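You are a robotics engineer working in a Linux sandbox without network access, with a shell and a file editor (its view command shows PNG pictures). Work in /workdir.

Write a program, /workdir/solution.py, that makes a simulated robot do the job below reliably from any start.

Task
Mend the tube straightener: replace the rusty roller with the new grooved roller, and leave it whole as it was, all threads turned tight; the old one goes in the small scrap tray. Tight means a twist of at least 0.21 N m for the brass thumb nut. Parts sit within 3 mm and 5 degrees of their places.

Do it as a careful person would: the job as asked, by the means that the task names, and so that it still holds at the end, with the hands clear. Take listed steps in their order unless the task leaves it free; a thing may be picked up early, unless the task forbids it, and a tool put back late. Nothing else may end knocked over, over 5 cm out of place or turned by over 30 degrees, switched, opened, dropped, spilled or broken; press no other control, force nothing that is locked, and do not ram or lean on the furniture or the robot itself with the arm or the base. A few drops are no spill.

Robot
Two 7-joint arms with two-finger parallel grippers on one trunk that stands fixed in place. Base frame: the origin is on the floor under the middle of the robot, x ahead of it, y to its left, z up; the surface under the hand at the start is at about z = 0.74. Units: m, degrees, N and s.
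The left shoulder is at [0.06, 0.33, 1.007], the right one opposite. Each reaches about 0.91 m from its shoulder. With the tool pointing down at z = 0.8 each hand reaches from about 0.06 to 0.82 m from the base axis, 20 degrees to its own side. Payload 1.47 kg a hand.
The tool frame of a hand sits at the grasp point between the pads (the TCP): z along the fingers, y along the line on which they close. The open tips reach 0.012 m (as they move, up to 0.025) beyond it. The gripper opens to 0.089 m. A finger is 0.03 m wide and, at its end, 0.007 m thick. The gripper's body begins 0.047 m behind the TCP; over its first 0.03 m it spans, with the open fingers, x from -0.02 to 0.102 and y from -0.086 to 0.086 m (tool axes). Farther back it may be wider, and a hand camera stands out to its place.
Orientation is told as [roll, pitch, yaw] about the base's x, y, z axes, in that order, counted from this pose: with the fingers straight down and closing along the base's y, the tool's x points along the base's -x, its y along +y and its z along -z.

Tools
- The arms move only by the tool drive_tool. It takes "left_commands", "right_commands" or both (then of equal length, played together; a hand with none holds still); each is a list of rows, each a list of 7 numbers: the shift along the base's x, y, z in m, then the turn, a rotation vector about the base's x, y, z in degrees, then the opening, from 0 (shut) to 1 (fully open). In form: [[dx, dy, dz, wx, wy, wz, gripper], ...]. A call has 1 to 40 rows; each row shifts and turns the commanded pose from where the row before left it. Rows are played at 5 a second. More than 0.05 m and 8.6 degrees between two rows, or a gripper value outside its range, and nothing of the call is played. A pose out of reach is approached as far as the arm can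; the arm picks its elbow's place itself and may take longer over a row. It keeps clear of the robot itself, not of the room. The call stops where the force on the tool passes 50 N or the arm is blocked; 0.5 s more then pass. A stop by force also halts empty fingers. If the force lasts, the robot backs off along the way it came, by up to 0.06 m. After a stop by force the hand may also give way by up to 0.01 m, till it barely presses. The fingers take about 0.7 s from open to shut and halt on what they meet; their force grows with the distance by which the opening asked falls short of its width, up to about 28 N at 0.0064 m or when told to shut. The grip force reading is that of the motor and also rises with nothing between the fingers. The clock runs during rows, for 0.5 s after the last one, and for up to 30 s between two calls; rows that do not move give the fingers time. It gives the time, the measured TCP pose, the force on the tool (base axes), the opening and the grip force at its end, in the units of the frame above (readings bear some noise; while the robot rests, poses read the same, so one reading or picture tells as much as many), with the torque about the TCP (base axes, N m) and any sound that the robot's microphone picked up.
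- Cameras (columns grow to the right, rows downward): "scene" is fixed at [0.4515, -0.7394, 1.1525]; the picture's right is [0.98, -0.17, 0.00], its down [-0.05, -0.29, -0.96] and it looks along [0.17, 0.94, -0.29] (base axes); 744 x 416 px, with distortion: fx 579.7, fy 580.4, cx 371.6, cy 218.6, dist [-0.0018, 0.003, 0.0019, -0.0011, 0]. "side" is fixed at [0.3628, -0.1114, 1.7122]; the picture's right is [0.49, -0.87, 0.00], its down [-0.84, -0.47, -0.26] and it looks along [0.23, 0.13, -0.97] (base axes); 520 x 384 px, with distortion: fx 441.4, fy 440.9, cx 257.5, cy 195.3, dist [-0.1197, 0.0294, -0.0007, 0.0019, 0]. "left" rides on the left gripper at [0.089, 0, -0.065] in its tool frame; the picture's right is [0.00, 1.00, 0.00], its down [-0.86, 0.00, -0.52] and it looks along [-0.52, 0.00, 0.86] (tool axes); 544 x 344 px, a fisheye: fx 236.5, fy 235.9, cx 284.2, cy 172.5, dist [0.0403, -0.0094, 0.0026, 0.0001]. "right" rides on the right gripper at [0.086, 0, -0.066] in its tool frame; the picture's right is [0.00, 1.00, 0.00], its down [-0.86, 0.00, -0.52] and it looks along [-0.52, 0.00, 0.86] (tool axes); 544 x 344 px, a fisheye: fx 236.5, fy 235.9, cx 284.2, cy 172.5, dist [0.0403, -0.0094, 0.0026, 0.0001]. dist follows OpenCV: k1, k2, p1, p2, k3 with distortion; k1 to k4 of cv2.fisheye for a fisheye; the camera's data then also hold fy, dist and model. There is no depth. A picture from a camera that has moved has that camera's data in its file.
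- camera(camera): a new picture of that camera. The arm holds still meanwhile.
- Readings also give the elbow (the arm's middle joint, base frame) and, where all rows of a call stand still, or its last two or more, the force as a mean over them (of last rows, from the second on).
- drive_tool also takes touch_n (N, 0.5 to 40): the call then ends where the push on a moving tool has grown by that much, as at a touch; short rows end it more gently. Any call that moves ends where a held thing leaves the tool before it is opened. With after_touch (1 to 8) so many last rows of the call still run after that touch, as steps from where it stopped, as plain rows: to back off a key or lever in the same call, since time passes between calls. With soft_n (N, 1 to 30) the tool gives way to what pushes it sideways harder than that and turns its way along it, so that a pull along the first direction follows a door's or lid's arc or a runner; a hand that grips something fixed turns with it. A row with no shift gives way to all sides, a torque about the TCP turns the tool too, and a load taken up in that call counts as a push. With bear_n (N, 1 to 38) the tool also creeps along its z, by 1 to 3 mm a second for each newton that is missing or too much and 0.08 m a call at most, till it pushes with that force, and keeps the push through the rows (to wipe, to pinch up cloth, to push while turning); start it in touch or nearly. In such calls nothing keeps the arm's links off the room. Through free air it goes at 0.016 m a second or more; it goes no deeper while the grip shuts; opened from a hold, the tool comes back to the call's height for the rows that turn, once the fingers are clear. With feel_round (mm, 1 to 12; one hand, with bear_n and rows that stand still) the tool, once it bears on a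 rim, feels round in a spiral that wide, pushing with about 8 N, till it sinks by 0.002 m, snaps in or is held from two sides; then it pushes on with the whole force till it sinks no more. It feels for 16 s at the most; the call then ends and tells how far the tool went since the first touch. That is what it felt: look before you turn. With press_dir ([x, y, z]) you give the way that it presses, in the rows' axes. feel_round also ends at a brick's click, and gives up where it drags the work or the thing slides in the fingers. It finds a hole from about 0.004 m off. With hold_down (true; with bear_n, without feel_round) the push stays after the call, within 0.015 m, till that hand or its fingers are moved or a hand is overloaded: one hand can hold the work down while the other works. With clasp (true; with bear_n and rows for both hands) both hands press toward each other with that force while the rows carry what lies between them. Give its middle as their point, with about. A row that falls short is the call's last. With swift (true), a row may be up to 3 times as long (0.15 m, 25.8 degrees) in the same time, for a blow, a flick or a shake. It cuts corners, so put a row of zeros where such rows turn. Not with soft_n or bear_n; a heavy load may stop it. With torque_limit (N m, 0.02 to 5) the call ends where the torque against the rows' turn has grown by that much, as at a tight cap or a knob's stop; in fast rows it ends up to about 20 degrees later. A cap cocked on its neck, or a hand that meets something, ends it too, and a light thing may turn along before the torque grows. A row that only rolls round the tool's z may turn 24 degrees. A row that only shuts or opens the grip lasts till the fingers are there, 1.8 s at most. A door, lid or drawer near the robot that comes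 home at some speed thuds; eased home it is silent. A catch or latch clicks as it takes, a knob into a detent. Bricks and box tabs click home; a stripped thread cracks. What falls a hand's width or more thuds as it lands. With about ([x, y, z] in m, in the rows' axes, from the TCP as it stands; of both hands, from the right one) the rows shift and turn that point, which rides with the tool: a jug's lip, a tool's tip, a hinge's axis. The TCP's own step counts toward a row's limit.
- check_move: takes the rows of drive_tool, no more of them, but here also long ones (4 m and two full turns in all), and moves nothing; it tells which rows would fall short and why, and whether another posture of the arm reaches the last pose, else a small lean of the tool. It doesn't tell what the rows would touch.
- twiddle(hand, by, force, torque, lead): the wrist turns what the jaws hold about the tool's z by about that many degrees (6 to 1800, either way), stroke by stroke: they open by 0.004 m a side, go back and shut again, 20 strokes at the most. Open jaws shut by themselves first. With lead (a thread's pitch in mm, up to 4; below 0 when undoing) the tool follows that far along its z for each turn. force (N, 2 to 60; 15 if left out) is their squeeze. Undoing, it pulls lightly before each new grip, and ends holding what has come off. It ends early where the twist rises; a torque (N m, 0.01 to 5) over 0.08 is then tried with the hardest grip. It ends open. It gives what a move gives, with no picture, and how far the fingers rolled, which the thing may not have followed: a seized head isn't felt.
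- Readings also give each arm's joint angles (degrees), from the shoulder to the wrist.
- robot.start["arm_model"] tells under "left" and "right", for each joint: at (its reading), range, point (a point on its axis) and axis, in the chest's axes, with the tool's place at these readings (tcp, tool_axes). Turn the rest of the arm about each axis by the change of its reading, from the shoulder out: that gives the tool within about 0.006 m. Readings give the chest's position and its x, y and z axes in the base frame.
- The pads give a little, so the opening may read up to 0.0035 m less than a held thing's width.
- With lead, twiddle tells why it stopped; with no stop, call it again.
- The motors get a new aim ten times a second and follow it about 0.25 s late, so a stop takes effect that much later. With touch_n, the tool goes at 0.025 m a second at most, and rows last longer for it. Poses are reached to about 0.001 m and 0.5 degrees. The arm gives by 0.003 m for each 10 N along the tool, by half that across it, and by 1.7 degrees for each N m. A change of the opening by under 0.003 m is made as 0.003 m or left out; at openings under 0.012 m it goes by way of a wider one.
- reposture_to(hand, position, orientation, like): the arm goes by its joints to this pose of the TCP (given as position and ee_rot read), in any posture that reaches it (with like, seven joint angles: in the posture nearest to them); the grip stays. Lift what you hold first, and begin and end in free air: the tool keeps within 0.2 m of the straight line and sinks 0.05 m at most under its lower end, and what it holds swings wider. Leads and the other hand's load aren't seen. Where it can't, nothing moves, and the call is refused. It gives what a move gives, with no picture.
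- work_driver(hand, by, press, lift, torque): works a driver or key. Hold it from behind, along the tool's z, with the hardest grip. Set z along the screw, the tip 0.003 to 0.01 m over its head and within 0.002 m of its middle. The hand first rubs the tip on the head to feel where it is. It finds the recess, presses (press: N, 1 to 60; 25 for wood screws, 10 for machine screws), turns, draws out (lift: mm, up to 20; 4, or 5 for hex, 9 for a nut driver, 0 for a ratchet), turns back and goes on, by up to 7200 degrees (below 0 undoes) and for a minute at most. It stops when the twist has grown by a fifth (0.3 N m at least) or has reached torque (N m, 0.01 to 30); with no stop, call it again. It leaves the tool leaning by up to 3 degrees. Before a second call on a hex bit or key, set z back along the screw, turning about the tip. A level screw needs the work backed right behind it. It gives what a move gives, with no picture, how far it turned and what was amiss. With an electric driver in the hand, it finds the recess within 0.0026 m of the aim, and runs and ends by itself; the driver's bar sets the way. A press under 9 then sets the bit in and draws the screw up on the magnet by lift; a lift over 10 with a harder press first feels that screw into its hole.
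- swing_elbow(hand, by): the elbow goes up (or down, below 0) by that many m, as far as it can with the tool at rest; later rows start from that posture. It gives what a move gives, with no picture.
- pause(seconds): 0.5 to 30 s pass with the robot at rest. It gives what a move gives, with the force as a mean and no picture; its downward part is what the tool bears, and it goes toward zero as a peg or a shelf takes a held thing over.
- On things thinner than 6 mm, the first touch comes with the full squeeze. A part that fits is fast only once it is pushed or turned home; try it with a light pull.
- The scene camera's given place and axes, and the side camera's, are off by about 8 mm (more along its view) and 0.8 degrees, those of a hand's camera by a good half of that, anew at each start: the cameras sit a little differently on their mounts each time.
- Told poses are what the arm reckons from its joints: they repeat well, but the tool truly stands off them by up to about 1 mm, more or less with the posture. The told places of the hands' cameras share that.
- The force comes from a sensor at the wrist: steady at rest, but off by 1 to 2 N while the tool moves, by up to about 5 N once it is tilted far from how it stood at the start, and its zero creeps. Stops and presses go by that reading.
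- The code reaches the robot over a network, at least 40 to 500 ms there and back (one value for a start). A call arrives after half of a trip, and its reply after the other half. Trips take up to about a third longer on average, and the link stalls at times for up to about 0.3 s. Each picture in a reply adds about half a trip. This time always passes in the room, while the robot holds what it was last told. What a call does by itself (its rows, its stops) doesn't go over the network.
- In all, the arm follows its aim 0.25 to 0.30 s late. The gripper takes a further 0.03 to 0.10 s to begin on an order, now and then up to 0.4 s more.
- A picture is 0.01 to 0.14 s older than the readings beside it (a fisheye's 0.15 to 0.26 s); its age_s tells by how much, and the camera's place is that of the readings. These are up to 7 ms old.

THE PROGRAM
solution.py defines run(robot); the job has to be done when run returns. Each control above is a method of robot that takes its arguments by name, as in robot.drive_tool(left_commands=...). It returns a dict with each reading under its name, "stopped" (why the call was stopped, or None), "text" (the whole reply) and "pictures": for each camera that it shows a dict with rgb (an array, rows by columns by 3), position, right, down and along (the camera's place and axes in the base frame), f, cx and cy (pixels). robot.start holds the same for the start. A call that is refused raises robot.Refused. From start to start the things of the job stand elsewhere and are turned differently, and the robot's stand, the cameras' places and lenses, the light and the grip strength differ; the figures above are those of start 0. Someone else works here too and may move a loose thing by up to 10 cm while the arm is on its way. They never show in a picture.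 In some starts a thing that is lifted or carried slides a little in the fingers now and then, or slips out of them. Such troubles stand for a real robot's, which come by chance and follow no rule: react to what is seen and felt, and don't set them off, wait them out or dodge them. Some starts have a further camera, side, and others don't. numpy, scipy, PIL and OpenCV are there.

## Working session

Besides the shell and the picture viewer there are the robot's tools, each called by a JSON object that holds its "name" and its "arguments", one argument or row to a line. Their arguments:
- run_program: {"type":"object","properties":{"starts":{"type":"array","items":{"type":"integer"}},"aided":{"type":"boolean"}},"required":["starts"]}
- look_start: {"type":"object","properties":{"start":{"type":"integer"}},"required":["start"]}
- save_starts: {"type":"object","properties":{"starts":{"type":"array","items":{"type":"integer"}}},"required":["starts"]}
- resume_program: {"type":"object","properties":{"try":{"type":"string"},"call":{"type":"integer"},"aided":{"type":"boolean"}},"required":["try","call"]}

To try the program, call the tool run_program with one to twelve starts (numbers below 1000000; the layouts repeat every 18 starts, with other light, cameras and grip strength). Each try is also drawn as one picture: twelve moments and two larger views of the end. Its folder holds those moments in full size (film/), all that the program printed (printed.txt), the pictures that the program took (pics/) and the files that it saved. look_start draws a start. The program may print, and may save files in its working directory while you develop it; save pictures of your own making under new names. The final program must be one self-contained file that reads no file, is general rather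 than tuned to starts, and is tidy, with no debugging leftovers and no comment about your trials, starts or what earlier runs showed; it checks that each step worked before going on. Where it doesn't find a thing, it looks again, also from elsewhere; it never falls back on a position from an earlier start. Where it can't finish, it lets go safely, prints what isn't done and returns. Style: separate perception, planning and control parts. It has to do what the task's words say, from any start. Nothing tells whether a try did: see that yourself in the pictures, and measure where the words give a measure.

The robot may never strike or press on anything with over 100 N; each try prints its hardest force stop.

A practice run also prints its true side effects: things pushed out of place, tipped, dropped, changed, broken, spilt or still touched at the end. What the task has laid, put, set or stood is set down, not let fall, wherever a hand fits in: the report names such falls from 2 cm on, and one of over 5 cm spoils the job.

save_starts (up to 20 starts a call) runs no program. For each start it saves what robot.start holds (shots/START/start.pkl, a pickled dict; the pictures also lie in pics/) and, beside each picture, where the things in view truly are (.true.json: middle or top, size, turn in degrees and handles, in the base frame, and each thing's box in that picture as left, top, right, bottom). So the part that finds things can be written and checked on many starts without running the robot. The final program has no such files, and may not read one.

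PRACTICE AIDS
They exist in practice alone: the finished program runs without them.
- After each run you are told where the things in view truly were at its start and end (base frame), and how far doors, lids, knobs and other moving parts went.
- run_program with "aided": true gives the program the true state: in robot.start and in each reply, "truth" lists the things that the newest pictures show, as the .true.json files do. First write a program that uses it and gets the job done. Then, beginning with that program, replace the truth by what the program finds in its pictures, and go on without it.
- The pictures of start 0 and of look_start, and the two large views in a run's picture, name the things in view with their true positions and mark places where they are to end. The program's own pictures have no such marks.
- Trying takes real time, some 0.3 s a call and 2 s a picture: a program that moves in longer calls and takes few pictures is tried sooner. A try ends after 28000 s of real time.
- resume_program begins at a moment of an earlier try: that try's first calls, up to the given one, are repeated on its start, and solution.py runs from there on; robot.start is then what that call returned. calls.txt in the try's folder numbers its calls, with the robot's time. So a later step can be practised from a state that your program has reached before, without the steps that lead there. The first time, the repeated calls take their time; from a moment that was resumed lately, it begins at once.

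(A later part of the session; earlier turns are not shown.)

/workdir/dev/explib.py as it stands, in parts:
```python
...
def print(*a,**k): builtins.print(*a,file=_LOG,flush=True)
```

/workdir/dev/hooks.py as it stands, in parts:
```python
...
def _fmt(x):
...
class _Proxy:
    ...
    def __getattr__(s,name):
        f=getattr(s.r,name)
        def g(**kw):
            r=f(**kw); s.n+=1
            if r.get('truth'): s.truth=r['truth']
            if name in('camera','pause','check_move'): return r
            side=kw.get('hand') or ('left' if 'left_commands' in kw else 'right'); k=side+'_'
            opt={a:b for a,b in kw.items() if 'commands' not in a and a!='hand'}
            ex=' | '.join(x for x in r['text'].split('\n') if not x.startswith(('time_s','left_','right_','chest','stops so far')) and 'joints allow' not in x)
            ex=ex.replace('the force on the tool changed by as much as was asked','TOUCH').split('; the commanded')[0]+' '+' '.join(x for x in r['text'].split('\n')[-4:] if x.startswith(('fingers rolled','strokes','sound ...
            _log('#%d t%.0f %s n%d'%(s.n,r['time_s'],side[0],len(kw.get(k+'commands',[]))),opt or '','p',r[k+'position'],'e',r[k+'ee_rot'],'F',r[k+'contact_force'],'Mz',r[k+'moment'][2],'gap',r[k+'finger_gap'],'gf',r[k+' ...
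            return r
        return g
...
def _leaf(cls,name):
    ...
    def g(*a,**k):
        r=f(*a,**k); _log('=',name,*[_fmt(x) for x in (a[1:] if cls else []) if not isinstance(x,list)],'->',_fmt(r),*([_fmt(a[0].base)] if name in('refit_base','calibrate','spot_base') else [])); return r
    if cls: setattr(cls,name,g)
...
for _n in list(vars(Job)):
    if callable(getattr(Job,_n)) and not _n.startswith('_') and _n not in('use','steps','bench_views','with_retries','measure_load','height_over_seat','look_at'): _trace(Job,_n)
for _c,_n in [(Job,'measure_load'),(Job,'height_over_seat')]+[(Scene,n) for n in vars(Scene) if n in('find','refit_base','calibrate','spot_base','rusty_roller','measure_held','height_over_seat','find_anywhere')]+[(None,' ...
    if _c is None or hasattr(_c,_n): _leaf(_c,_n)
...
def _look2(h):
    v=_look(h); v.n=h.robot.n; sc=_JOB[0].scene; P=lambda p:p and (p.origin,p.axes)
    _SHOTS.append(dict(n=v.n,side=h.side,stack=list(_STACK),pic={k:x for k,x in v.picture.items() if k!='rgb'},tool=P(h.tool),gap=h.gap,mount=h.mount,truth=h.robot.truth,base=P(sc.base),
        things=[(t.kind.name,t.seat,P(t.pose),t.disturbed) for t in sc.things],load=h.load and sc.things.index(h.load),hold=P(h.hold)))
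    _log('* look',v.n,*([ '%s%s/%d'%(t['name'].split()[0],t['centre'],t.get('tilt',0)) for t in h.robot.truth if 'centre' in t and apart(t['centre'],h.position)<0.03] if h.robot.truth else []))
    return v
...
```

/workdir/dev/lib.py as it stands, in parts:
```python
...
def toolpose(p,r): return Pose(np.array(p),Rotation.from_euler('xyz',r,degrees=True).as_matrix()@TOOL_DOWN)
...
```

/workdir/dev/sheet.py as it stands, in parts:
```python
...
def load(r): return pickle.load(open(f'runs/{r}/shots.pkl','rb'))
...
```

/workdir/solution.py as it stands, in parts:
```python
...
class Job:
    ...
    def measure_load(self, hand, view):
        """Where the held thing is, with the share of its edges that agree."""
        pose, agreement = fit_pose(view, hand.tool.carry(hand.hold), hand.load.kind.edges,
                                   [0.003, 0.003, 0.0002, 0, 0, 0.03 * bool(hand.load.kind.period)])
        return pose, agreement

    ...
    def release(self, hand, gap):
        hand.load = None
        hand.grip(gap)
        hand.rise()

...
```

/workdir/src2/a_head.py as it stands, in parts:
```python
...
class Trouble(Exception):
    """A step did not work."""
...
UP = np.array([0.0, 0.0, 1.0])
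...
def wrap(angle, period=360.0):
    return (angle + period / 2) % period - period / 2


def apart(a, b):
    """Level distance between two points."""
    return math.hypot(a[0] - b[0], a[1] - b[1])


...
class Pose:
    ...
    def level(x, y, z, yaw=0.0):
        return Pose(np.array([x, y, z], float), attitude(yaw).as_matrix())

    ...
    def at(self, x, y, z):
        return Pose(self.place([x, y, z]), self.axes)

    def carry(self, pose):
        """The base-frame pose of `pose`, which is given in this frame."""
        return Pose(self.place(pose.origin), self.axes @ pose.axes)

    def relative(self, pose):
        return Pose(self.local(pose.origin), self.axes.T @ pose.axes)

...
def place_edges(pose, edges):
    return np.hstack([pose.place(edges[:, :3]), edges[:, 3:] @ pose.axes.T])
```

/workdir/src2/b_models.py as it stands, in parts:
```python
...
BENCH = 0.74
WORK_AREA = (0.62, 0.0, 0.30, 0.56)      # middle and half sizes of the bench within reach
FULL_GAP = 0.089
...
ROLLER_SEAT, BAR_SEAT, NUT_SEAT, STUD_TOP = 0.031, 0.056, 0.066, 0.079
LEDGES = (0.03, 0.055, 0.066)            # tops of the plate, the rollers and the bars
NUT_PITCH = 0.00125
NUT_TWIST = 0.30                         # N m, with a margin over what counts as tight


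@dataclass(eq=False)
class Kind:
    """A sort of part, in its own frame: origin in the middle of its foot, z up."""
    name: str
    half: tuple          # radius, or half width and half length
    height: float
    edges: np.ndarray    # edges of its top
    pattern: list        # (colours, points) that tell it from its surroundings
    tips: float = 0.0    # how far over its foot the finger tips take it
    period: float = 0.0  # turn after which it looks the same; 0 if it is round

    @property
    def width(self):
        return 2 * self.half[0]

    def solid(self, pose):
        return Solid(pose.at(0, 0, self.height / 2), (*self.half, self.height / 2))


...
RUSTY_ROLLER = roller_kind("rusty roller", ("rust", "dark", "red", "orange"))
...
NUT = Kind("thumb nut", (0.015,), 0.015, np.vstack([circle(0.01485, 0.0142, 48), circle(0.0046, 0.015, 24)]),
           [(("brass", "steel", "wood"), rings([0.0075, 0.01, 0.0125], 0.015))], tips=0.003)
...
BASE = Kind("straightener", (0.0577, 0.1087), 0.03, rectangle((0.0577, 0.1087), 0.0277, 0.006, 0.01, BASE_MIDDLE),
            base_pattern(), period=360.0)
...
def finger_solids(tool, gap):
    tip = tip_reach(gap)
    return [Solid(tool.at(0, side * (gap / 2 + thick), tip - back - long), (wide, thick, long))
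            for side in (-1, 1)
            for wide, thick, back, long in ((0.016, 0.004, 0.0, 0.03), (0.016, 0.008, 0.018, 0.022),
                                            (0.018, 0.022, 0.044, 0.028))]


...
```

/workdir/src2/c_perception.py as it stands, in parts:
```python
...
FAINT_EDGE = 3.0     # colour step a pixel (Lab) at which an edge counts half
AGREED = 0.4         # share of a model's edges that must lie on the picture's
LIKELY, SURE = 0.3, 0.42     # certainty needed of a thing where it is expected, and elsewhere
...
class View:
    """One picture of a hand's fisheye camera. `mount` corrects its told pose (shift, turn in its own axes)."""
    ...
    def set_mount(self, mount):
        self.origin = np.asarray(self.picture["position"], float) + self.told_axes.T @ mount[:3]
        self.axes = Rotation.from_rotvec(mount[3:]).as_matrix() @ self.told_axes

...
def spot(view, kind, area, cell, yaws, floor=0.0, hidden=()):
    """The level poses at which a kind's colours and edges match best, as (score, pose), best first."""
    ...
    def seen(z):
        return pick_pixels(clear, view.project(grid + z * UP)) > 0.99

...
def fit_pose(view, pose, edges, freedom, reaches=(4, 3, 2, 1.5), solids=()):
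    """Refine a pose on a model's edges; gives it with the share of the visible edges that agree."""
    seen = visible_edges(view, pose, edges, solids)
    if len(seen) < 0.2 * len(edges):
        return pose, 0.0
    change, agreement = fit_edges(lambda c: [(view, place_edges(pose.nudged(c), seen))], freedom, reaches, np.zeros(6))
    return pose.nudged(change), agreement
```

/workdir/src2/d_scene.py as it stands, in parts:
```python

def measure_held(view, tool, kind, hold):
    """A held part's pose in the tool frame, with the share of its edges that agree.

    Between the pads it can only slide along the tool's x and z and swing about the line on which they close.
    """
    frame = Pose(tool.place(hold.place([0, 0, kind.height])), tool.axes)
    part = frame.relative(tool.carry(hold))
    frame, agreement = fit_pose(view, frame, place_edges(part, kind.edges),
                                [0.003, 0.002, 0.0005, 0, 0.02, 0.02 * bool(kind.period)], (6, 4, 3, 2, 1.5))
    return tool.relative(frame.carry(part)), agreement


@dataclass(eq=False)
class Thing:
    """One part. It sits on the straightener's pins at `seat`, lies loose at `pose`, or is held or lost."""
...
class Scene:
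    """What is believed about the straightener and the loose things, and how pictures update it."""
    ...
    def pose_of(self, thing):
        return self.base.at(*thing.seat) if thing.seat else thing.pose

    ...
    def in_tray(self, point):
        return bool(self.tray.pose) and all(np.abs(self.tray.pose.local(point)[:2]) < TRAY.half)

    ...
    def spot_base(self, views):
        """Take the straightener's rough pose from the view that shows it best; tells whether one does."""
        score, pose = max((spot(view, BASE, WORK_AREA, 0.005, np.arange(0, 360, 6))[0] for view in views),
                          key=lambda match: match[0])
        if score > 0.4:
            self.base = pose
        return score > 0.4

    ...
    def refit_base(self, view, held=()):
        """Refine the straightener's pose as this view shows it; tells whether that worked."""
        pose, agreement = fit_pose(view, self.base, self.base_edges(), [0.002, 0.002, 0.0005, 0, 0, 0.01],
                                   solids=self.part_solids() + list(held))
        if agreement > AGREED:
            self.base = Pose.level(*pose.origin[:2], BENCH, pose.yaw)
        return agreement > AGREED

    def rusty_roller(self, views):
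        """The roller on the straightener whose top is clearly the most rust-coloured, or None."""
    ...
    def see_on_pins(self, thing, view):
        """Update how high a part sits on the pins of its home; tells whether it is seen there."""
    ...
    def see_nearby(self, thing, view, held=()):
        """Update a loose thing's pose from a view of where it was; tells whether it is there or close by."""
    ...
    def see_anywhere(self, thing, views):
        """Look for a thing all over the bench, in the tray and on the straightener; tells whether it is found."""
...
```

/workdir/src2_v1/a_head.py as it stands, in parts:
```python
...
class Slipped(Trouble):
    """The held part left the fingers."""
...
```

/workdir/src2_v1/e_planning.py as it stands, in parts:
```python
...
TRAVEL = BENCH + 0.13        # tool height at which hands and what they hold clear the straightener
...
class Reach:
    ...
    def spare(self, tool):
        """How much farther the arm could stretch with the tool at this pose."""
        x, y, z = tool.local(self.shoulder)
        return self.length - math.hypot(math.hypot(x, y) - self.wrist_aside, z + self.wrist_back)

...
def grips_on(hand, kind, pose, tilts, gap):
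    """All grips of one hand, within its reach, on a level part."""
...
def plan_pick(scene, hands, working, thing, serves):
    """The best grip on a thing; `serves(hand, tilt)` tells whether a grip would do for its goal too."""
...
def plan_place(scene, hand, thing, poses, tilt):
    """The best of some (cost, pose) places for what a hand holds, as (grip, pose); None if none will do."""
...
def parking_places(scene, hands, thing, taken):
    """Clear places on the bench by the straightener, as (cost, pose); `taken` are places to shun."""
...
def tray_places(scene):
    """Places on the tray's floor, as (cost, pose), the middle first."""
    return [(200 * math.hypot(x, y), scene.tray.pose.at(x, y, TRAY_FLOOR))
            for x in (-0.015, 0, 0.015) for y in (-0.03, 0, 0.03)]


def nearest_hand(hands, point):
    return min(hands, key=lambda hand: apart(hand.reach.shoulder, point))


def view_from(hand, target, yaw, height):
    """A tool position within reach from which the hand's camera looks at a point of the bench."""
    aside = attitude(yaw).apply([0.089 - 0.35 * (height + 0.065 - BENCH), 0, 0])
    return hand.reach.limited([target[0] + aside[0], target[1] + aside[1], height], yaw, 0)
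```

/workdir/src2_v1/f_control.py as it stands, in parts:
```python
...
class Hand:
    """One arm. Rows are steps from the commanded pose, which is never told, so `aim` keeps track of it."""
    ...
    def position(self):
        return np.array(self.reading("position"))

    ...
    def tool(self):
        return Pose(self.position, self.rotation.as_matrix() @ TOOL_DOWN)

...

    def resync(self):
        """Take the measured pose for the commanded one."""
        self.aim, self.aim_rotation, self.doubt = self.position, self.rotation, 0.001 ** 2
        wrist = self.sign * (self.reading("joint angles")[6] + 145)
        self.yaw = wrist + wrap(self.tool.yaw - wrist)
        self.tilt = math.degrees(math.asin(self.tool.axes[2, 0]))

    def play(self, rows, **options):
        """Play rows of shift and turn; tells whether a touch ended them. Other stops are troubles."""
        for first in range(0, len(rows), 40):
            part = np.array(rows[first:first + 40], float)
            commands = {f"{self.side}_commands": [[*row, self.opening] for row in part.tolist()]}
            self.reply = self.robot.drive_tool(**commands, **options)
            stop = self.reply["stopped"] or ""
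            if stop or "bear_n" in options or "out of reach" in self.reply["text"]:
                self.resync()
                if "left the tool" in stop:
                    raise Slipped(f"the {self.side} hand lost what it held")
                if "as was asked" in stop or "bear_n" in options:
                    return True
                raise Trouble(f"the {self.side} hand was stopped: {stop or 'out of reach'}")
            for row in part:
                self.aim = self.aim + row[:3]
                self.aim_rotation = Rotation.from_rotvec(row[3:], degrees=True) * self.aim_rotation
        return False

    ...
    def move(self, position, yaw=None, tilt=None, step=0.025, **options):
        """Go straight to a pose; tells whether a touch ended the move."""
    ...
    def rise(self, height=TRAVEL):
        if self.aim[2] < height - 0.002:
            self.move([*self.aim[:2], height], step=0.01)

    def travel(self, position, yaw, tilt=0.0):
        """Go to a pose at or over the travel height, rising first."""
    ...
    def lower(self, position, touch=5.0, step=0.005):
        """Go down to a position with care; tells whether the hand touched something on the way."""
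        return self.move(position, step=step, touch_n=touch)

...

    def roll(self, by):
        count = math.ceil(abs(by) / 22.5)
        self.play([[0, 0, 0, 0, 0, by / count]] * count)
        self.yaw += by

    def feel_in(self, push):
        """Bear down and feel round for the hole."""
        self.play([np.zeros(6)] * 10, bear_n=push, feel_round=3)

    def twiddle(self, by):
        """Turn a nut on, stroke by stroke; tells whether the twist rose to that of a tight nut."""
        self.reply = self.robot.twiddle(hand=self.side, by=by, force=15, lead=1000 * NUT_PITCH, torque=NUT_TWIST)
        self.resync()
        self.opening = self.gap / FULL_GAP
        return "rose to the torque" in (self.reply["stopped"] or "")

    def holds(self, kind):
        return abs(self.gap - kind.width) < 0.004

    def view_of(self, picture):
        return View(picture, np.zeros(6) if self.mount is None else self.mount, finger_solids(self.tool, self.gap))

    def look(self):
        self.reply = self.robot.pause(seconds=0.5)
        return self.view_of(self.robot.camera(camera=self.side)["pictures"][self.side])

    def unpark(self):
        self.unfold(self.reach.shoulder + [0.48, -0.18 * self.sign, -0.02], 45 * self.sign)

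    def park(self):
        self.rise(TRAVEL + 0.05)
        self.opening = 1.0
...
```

```bash
cd /workdir; python - <<'E'
s=open('src2/d_scene.py').read()
a=s.index('def measure_held'); b=s.index('@dataclass(eq=False)')
s=s[:a]+'''def measure_held(view, tool, kind, hold):
    """Refine `hold`, a held part's pose in the tool frame; None if the part has slid down or swung."""
    frame = Pose(tool.place(hold.place([0, 0, kind.height])), tool.axes)
    part = frame.relative(tool.carry(hold))
    edges, turn = place_edges(part, kind.edges), 0.02 * bool(kind.period)
    free, agreement = fit_pose(view, frame, edges, [0.004, 0.002, 0.003, 0, 0.1, turn], (6, 4, 3, 2, 1.5))
    moved = frame.relative(free)
    if agreement < AGREED or abs(moved.origin[2]) > 0.0025 or moved.lean > 4:
        return None
    frame, _ = fit_pose(view, frame.at(*moved.origin[:2], 0), edges, [0.003, 0.003, 0, 0, 0, turn])
    return tool.relative(frame.carry(part))


'''+s[b:]
open('src2/d_scene.py','w').write(s)
s=open('src2/c_perception.py').read()
s=s.replace("AGREED = 0.4  ","AGREED = 0.45 ")
open('src2/c_perception.py','w').write(s)
s=open('src2/f_control.py').read()
s=s.replace('''                if "left the tool" in stop:
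                    raise Slipped(f"the {self.side} hand lost what it held")
                if "as was asked" in stop or "bear_n" in options:
''','''                if "as was asked" in stop or ("bear_n" in options and "left the tool" not in stop):
''')
open('src2/f_control.py','w').write(s)
E
cat > src2/g_job.py <<'E'


# ======================================================================================
# The job
# ======================================================================================

TRIES = 5


def anyhow(hand, tilt):
    return True


class Job:
    def __init__(self, robot):
        self.robot = robot
        self.hands = [Hand(robot, "left"), Hand(robot, "right")]
        self.working = None
        self.scene = Scene()
        self.rusty, self.bar, self.nuts = None, None, []     # the parts that have to come off

    def use(self, hand):
        """Make this the working hand, with the other one out of its way."""
        if hand is not self.working:
            for other in self.hands:
                if other is not hand:
                    other.park()
            hand.unpark()
            self.working = hand
        return hand

    # ---- looking

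    def views_of(self, target, turns=(30, 160), height=TRAVEL + 0.05):
        """Views of a place of the bench from several sides."""
        hand = self.use(nearest_hand(self.hands, target))
        hand.opening = 1.0
        for turn in turns:
            hand.travel(view_from(hand, target, hand.sign * turn, height), hand.sign * turn)
            yield hand.look()

    def sweep(self, near=None):
        """Views, first of a given place and then of the whole bench."""
        if near is not None:
            yield from self.views_of(near, (90, 30, 160))
        for y in (-0.2, -0.42, 0.05, 0.3):
            yield from self.views_of((WORK_AREA[0], y))

    def search(self, thing, near=None):
        thing.seat, thing.pose = None, None
        for view in self.sweep(near):
            if self.scene.see_on_pins(thing, view) or self.scene.see_anywhere(thing, [view]):
                return
        raise Trouble(f"the {thing.kind.name} was not found")

    def calibrate(self, hand):
        """Find how the hand's camera sits on its mount, from views all round the straightener."""
        self.use(hand)
        views = []
        for turns in ((25, 20, 95, 170), (220, 130, 55)):
            for turn in turns:
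                target = self.scene.base.place([0.02, 0.0 if views else 0.08 * hand.sign, 0.0])
                yaw, height = hand.sign * turn, TRAVEL + (0.005 if views else 0.07)
                hand.travel(view_from(hand, target, yaw, height), yaw)
                views.append(hand.look())
            for view in views:
                view.set_mount(np.zeros(6))
            hand.mount = self.scene.calibrate(views)
            if hand.mount is not None:
                for view in views:
                    view.set_mount(hand.mount)
                return views
        raise Trouble(f"the {hand.side} camera could not be calibrated")

    def check_load(self, hand):
        """See that the held part is still in the fingers as it was taken; gives the view."""
        view, kind = hand.look(), hand.load.kind
        hold = measure_held(view, hand.tool, kind, hand.hold) if hand.holds(kind) else None
        if hold is None:
            raise Trouble(f"the {kind.name} has slipped in the fingers")
        hand.hold = hold
        return view

    def check_on_pins(self, thing):
        """Measure how high a part sits on its pins, from where the hand is and if need be from elsewhere."""
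        view = self.working.look()
        self.scene.refit_base(view)
        if not self.scene.see_on_pins(thing, view):
            self.search(thing, self.scene.base.place(thing.home))
        if not thing.seat:
            raise Trouble(f"the {thing.kind.name} is not on its pins")

    # ---- taking and setting down

    def approach(self, thing, serves=anyhow):
        """Bring a hand's open fingers round a thing, as it is seen from close by; gives the grip."""
        scene = self.scene
        for _ in range(TRIES):
            grip, planned = plan_pick(scene, self.hands, self.working, thing, serves), scene.pose_of(thing)
            hand = self.use(grip.hand)
            hand.opening = grip.gap / FULL_GAP
            hand.travel(grip.above, grip.yaw, grip.tilt)
            view = hand.look()
            if thing.seat:
                scene.refit_base(view)
            elif not scene.see_nearby(thing, view):
                self.search(thing, planned.origin)
                continue
            pose = scene.pose_of(thing)
            turn = wrap(pose.yaw - planned.yaw, thing.kind.period) if thing.kind.period else 0.0
            if apart(pose.origin, planned.origin) > 0.008 or abs(turn) > 5:
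                continue
            grip.position += pose.origin - planned.origin
            grip.yaw += turn
            hand.move(grip.above, grip.yaw)
            if not hand.lower(grip.position) or hand.position[2] < grip.position[2] + 0.002:
                return grip
        raise Trouble(f"the fingers did not get round the {thing.kind.name}")

    def take(self, thing, serves=anyhow):
        """Get a thing into a hand at the travel height; gives the hand."""
        grip = self.approach(thing, serves)
        hand = grip.hand
        if thing.kind is NUT and thing.seat:
            self.unscrew(hand, thing, grip)
        else:
            hand.grip(0)
            if not hand.holds(thing.kind):
                raise Trouble(f"the fingers missed the {thing.kind.name}")
            hand.hold = hand.tool.relative(self.scene.pose_of(thing))
        if thing.seat and hand.move(grip.above, step=0.005, touch_n=18):
            raise Trouble(f"the {thing.kind.name} does not come off")
        hand.load, thing.seat, thing.pose, thing.disturbed = thing, None, None, True
        hand.rise()
        self.check_load(hand)
        return hand

    def set_down(self, hand, grip, pose):
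        """Lower what the hand holds until it stands at the pose, and let go; tells whether it does."""
        thing = hand.load
        hand.travel(grip.above, grip.yaw, grip.tilt)
        down = hand.aim[2] + pose.origin[2] - hand.tool.carry(hand.hold).origin[2]
        hand.lower([*grip.position[:2], down + 0.008])
        touched = hand.lower([*grip.position[:2], down - 0.008], touch=3.0, step=0.002)
        if not hand.holds(thing.kind):
            raise Trouble(f"the {thing.kind.name} has slipped out")
        if not touched or hand.position[2] > down + 0.013:
            hand.rise()
            return False
        standing = hand.tool.carry(hand.hold)
        thing.pose = Pose.level(*standing.origin[:2], pose.origin[2], standing.yaw)
        hand.release(grip.gap)
        return True

    def lay_aside(self, hand):
        """Set what the hand holds down on a clear place of the bench."""
        thing, taken = hand.load, []
        for _ in range(TRIES):
            places = parking_places(self.scene, self.hands, thing, taken)
            place = plan_place(self.scene, hand, thing, places, hand.tilt)
            if place is None:
                break
            if self.set_down(hand, *place):
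                return
            taken.append(place[1].origin)
        raise Trouble(f"there is no clear place for the {thing.kind.name}")

    def fetch(self, thing, serves):
        """Get a thing into a grip that does for its goal, by way of the bench where the first does not."""
        for _ in range(3):
            hand = self.take(thing, serves)
            if serves(hand, hand.tilt):
                return hand
            self.lay_aside(hand)
        raise Trouble(f"no hand can bring the {thing.kind.name} to its place")

    def recover(self, thing):
        """After a setback, empty the hand and find the thing again."""
        hand = self.working
        if hand.load and hand.holds(thing.kind):
            self.lay_aside(hand)
        else:
            near = hand.position
            hand.release(max(hand.gap, thing.kind.width + 0.012))
            self.search(thing, near)

    def insist(self, step, thing):
        """Do a step on a thing, and after each setback do it again from where things then stand."""
        for attempt in range(TRIES):
            try:
                if attempt:
                    self.recover(thing)
                return step(thing)
            except (Trouble, self.robot.Refused) as trouble:
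                if attempt == TRIES - 1:
                    raise
                print(f"Trying again: {trouble}")

    # ---- work on the straightener

    def unscrew(self, hand, nut, grip):
        """Turn a nut by half turns until it lifts off its stud, and keep hold of it."""
        start = 130 * hand.sign - 90
        for stroke in range(24):
            proud = min(nut.proud + stroke * NUT_PITCH / 2, THREAD)
            hand.move(grip.position + (proud - nut.proud) * UP, step=0.004)
            hand.roll(start - hand.yaw)
            hand.grip(0)
            if not hand.holds(NUT):
                raise Trouble("the fingers missed the thumb nut")
            nut.disturbed = True
            hand.roll(180)
            if proud > THREAD - 0.6 * NUT_PITCH:
                hand.hold = hand.tool.relative(self.scene.base.at(*nut.home).at(0, 0, proud + NUT_PITCH / 2))
                if not hand.move(hand.aim + 0.016 * UP, step=0.002, touch_n=6) and hand.holds(NUT):
                    return
            hand.grip(grip.gap)
        raise Trouble("the thumb nut does not come off")

    def line_up(self, hand):
        """Hover with the held part just over its pins and bring it in line by sight."""
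        scene, kind = self.scene, hand.load.kind
        for _ in range(3):
            hand.move(hand.aim + (BENCH + STUD_TOP + 0.006 - hand.held.origin[2]) * UP, step=0.006)
            if not scene.refit_base(self.check_load(hand), [kind.solid(hand.held)]):
                raise Trouble("the straightener is not seen clearly")
            error = scene.base.place(hand.load.home) - hand.held.origin
            turn = wrap(scene.base.yaw - hand.held.yaw, kind.period) if kind.period else 0.0
            hand.move([*(hand.position + error)[:2], hand.aim[2]], hand.yaw + turn)
            if math.hypot(*error[:2]) < 0.002 and abs(turn) < 1:
                return

    def slide_on(self, hand, allowed):
        """Lower the held part over its pins until it is at most `allowed` over its home, and let go."""
        scene, thing = self.scene, hand.load
        place = plan_place(scene, hand, thing, [(0.0, scene.base.at(*thing.home))], 0)
        if place is None:
            raise Trouble(f"the {thing.kind.name} cannot be brought to its pins")
        grip = place[0]
        hand.travel(grip.above, grip.yaw)
        for _ in range(3):
            self.line_up(hand)
            home = hand.aim[2] + BENCH + thing.home[2] - hand.held.origin[2]
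            hand.lower([*hand.aim[:2], home - 0.004], step=0.002)
            for _ in range(2):
                if hand.position[2] > home + allowed:
                    hand.feel_in(8)
                    hand.lower([*hand.aim[:2], home - 0.004], step=0.002)
            if hand.position[2] < home + allowed:
                thing.seat = thing.home
                return hand.release(grip.gap)
        raise Trouble(f"the {thing.kind.name} does not go over its pins")

    def take_off(self, thing):
        if thing.seat or thing.pose.origin[2] > BENCH + 0.001:
            self.lay_aside(self.take(thing))

    def put_on(self, thing):
        """Put a part on its pins: a nut on the start of its thread, the others all the way down."""
        def serves(hand, tilt):
            return tilt < 5 and any(grips_on(hand, thing.kind, self.scene.base.at(*thing.home), [0], 0.0))

        allowed = 0.003 + THREAD * (thing.kind is NUT)
        if not thing.seat or thing.proud > allowed:
            self.slide_on(self.fetch(thing, serves), allowed)
            self.check_on_pins(thing)
            if thing.proud > allowed:
                raise Trouble(f"the {thing.kind.name} does not sit right")

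    def fasten(self, nut):
        """Screw a nut down until its twist is that of a tight one, and see that it is home."""
        self.put_on(nut)
        grip = self.approach(nut)
        hand = grip.hand
        for call in range(8):
            sunk = min(2 * call * NUT_PITCH, max(0.0, nut.proud))
            hand.move(grip.position - sunk * UP, 90 * hand.sign, 0.0, step=0.004)
            if hand.twiddle(720):
                break
        else:
            raise Trouble("a thumb nut does not come tight")
        hand.release(grip.gap)
        hand.move(grip.above, 90 * hand.sign, 0.0)
        self.check_on_pins(nut)
        if nut.proud > 0.0015:
            self.take_off(nut)
            raise Trouble("a thumb nut binds before it is home")

    def sight_tray(self, hand):
        """Update the tray's pose from where the hand is; tells whether it was seen."""
        view = hand.look()
        held = [hand.load.kind.solid(hand.held)] if hand.load else []
        return self.scene.see_nearby(self.scene.tray, view, held)

    def scrap(self, roller):
        """Set a roller down in the tray, unless it is seen there already."""
        scene = self.scene

        def serves(hand, tilt):
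            return any(any(grips_on(hand, roller.kind, pose, [tilt], 0.0)) for _, pose in tray_places(scene))

        if not (roller.pose and scene.in_tray(roller.pose.origin)):
            hand = self.fetch(roller, serves)
            for _ in range(TRIES):
                before, place = scene.tray.pose, plan_place(scene, hand, roller, tray_places(scene), hand.tilt)
                if place is None:
                    break
                hand.travel(place[0].above + 0.03 * UP, place[0].yaw, place[0].tilt)
                if not self.sight_tray(hand):
                    break
                if apart(scene.tray.pose.origin, before.origin) < 0.008 and self.set_down(hand, *place):
                    break
            if hand.load:
                self.lay_aside(hand)
        self.check_scrap(roller)

    def check_scrap(self, roller):
        scene = self.scene
        view = next(self.views_of(scene.tray.pose.origin, [90], TRAVEL + 0.02))
        if not scene.see_nearby(scene.tray, view):
            self.search(scene.tray, scene.tray.pose.origin)
        if not scene.see_nearby(roller, view):
            self.search(roller, roller.pose.origin)
        if not (roller.pose and scene.in_tray(roller.pose.origin)):
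            raise Trouble("the rusty roller is not in the tray")

    # ---- the steps

    def survey(self):
        """Find the straightener, calibrate both hand cameras on it and find the loose things."""
        scene = self.scene
        views = [hand.view_of(self.robot.start["pictures"][hand.side]) for hand in self.hands]
        if not scene.spot_base(views) and not any(scene.spot_base([view]) for view in self.sweep()):
            raise Trouble("the straightener was not found")
        views = [view for hand in self.hands for view in self.calibrate(hand)]
        self.rusty = scene.rusty_roller(views)
        if self.rusty is None:
            raise Trouble("no roller looks rusty")
        self.rusty.kind, scene.spare.home = RUSTY_ROLLER, self.rusty.home
        self.bar = next(bar for bar in scene.bars if bar.home[0] == self.rusty.home[0])
        self.nuts = [nut for nut in scene.nuts if nut.home[0] == self.rusty.home[0]]
        for thing in (scene.tray, scene.spare):
            if not scene.see_anywhere(thing, views):
                self.search(thing)

    def steps(self):
        """The job's steps in their order, as (what is to be done, function)."""
        def each(step, things):
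            return lambda: [self.insist(step, thing) for thing in things()]

        return [
            ("find the straightener, the tray and the new roller", self.survey),
            ("take off the nuts and the tie bar", each(self.take_off, lambda: [*self.nuts, self.bar])),
            ("put the rusty roller in the tray", each(self.scrap, lambda: [self.rusty])),
            ("fit the new roller and the tie bar", each(self.put_on, lambda: [self.scene.spare, self.bar])),
            ("screw all nuts tight",
             each(self.fasten, lambda: sorted(self.scene.nuts, key=lambda nut: nut not in self.nuts))),
            ("see that the rusty roller is still in the tray", each(self.scrap, lambda: [self.rusty])),
        ]

    def clear_hands(self):
        """Set down whatever is still held and draw the working hand back."""
        hand = self.working
        if hand and hand.load and hand.holds(hand.load.kind):
            self.lay_aside(hand)
        if hand:
            hand.release(min(hand.gap + 0.012, FULL_GAP))
            hand.park()


def run(robot):
    job = Job(robot)
    left_to_do = job.steps()
    try:
        while left_to_do:
            left_to_do[0][1]()
            left_to_do.pop(0)
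    except (Trouble, robot.Refused) as trouble:
        print(f"Stopped: {trouble}")
        print("Not done: " + "; ".join(name for name, _ in left_to_do))
    try:
        job.clear_hands()
    except (Trouble, robot.Refused) as trouble:
        print(f"The hands could not be drawn clear: {trouble}")
    if not left_to_do:
        print("The new roller is in, all nuts are tight and the rusty roller is in the tray.")
E
python - <<'E'
s=open('/workdir/src2/f_control.py').read()
s=s.replace('''    def resync(self):''','''    @property
    def held(self):
        """The pose of what the hand holds."""
        return self.tool.carry(self.hold)

    def resync(self):''')
s=s.replace('''    def roll(self, by):''','''    def release(self, gap):
        self.load = None
        self.grip(gap)
        self.rise()

    def roll(self, by):''')
open('/workdir/src2/f_control.py','w').write(s)
s=open('/workdir/src2/g_job.py').read()
s=s.replace("hand.tool.carry(hand.hold)","hand.held")
open('/workdir/src2/g_job.py','w').write(s)
s=open('/workdir/src2/b_models.py').read()
s=s.replace('''NUT_PITCH = 0.00125
''','''NUT_PITCH = 0.00125
THREAD = 6 * NUT_PITCH                   # how far a nut rises before it is free
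''')
open('/workdir/src2/b_models.py','w').write(s)
s=open('/workdir/dev/hooks.py').read()
s=s.replace("            if name in('camera'","            if name in('camera'").replace("""        f=getattr(s.r,name)
""","""        f=getattr(s.r,name)
        if name=='Refused': return f
""")
s=s.replace("not in('use','steps','bench_views','with_retries','measure_load','height_over_seat','look_at')","not in('use','steps','sweep','views_of','sight_tray','check_load')")
s=s.replace("""[(Job,'measure_load'),(Job,'height_over_seat')]+[(Scene,n) for n in vars(Scene) if n in('find','refit_base','calibrate','spot_base','rusty_roller','measure_held','height_over_seat','find_anywhere')]+[(None,'plan_pick'),(None,'plan_place')]""","""[(Scene,n) for n in vars(Scene) if n in('find','refit_base','calibrate','spot_base','rusty_roller','see_on_pins')]+[(None,'plan_pick'),(None,'plan_place'),(None,'measure_held')]""")
s=s.replace("""*([_fmt(a[0].base)] if name in('refit_base','calibrate','spot_base') else []))""","""*([_fmt(a[0].base)] if name in('refit_base','calibrate','spot_base') else [_fmt(a[1].seat)] if name=='see_on_pins' else [_fmt(a[3])] if name=='measure_held' else []))""")
s=s.replace("""'%s%s/%d'%(t['name'].split()[0],t['centre'],t.get('tilt',0))""","""'%s%s/%d'%(t['name'].split()[0],t['centre'],t.get('tilt',0))""")
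open('/workdir/dev/hooks.py','w').write(s)
E
./build.sh dev; ls shots | tr '\n' ' '; cat > dev/t17.py <<'E'
exec(open('dev/lib.py').read())
for d in sorted(glob.glob('shots/*/start.pkl'),key=lambda f:int(f.split('/')[1])):
    st=pickle.load(open(d,'rb')); out=[]
    for side in('left','right'):
        v=View(st['pictures'][side],np.zeros(6),finger_solids(toolpose(st[side+'_position'],st[side+'_ee_rot']),st[side+'_finger_gap']))
        c=spot(v,BASE,WORK_AREA,.005,np.arange(0,360,6)); out.append('%.2f (%.3f %.3f %.0f) 2nd %.2f'%(c[0][0],*c[0][1].origin[:2],c[0][1].yaw,c[1][0]))
    print(d.split('/')[1],*out)
E
time python dev/t17.py
```

```text
1395 solution.py
0 1 10 11 12 13 14 15 16 17 18 19 2 20 21 22 23 24 25 26 27 29 3 30 32 33 34 35 36 37 38 39 4 5 6 7 8 9 0 0.66 (0.545 -0.060 -0) 2nd 0.28 0.79 (0.560 -0.075 -0) 2nd 0.29
1 0.72 (0.565 -0.130 -0) 2nd 0.27 0.78 (0.555 -0.125 -0) 2nd 0.33
2 0.56 (0.615 0.015 -0) 2nd 0.29 0.64 (0.615 0.025 -0) 2nd 0.30
3 0.71 (0.560 -0.020 -0) 2nd 0.27 0.72 (0.555 -0.030 -0) 2nd 0.29
4 0.70 (0.565 -0.075 -0) 2nd 0.29 0.66 (0.565 -0.080 -0) 2nd 0.29
5 0.61 (0.610 0.020 -0) 2nd 0.29 0.53 (0.605 0.030 -0) 2nd 0.29
6 0.63 (0.560 -0.185 -0) 2nd 0.29 0.69 (0.560 -0.180 -0) 2nd 0.28
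7 0.58 (0.600 -0.080 -0) 2nd 0.31 0.63 (0.610 -0.080 -0) 2nd 0.30
8 0.67 (0.555 -0.120 -0) 2nd 0.27 0.71 (0.565 -0.130 -0) 2nd 0.27
9 0.66 (0.565 -0.125 -0) 2nd 0.29 0.72 (0.560 -0.120 -0) 2nd 0.28
10 0.64 (0.560 -0.065 -0) 2nd 0.26 0.73 (0.555 -0.080 -0) 2nd 0.32
11 0.69 (0.560 -0.070 -0) 2nd 0.27 0.65 (0.555 -0.075 -0) 2nd 0.29
12 0.67 (0.560 -0.125 -0) 2nd 0.30 0.80 (0.570 -0.115 -0) 2nd 0.30
13 0.64 (0.605 0.025 -0) 2nd 0.30 0.50 (0.610 0.030 -0) 2nd 0.32
14 0.66 (0.560 -0.020 -0) 2nd 0.25 0.78 (0.555 -0.025 -0) 2nd 0.29
15 0.56 (0.605 0.015 -0) 2nd 0.29 0.72 (0.610 0.020 -0) 2nd 0.32
16 0.59 (0.610 -0.025 -0) 2nd 0.26 0.68 (0.615 -0.025 -0) 2nd 0.30
17 0.61 (0.560 -0.075 -0) 2nd 0.28 0.67 (0.560 -0.075 -0) 2nd 0.27
18 0.61 (0.545 -0.065 -0) 2nd 0.28 0.69 (0.560 -0.075 -0) 2nd 0.31
19 0.68 (0.555 -0.115 -0) 2nd 0.26 0.58 (0.560 -0.130 -0) 2nd 0.30
20 0.62 (0.610 0.025 -0) 2nd 0.30 0.58 (0.620 0.025 -0) 2nd 0.31
21 0.62 (0.560 -0.025 -0) 2nd 0.25 0.69 (0.570 -0.025 -0) 2nd 0.27
22 0.59 (0.565 -0.070 -0) 2nd 0.23 0.67 (0.560 -0.080 -0) 2nd 0.28
23 0.57 (0.610 0.025 -0) 2nd 0.29 0.63 (0.610 0.025 -0) 2nd 0.31
24 0.68 (0.555 -0.165 -0) 2nd 0.31 0.72 (0.560 -0.165 -0) 2nd 0.29
25 0.66 (0.610 -0.070 -0) 2nd 0.29 0.66 (0.610 -0.075 -0) 2nd 0.28
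26 0.64 (0.560 -0.125 -0) 2nd 0.28 0.68 (0.560 -0.125 -0) 2nd 0.27
27 0.67 (0.565 -0.120 -0) 2nd 0.27 0.59 (0.565 -0.120 -0) 2nd 0.27
29 0.66 (0.555 -0.070 -0) 2nd 0.29 0.69 (0.565 -0.075 -0) 2nd 0.27
30 0.61 (0.570 -0.115 -0) 2nd 0.27 0.66 (0.555 -0.125 -0) 2nd 0.29
32 0.67 (0.565 -0.020 -0) 2nd 0.26 0.69 (0.560 -0.030 -0) 2nd 0.28
33 0.66 (0.610 0.025 -0) 2nd 0.26 0.60 (0.610 0.025 -0) 2nd 0.30
34 0.67 (0.600 -0.020 -0) 2nd 0.28 0.68 (0.615 -0.025 -0) 2nd 0.29
35 0.70 (0.555 -0.075 -0) 2nd 0.27 0.65 (0.565 -0.075 -0) 2nd 0.28
36 0.62 (0.565 -0.080 -0) 2nd 0.27 0.62 (0.555 -0.075 -0) 2nd 0.30
37 0.70 (0.560 -0.125 -0) 2nd 0.28 0.61 (0.560 -0.125 -0) 2nd 0.28
38 0.65 (0.600 0.030 -0) 2nd 0.28 0.57 (0.605 0.020 -0) 2nd 0.29
39 0.67 (0.560 -0.020 -0) 2nd 0.29 0.63 (0.550 -0.035 -0) 2nd 0.30
real	1m37.952s
user	1m36.027s
sys	0m0.267s
```

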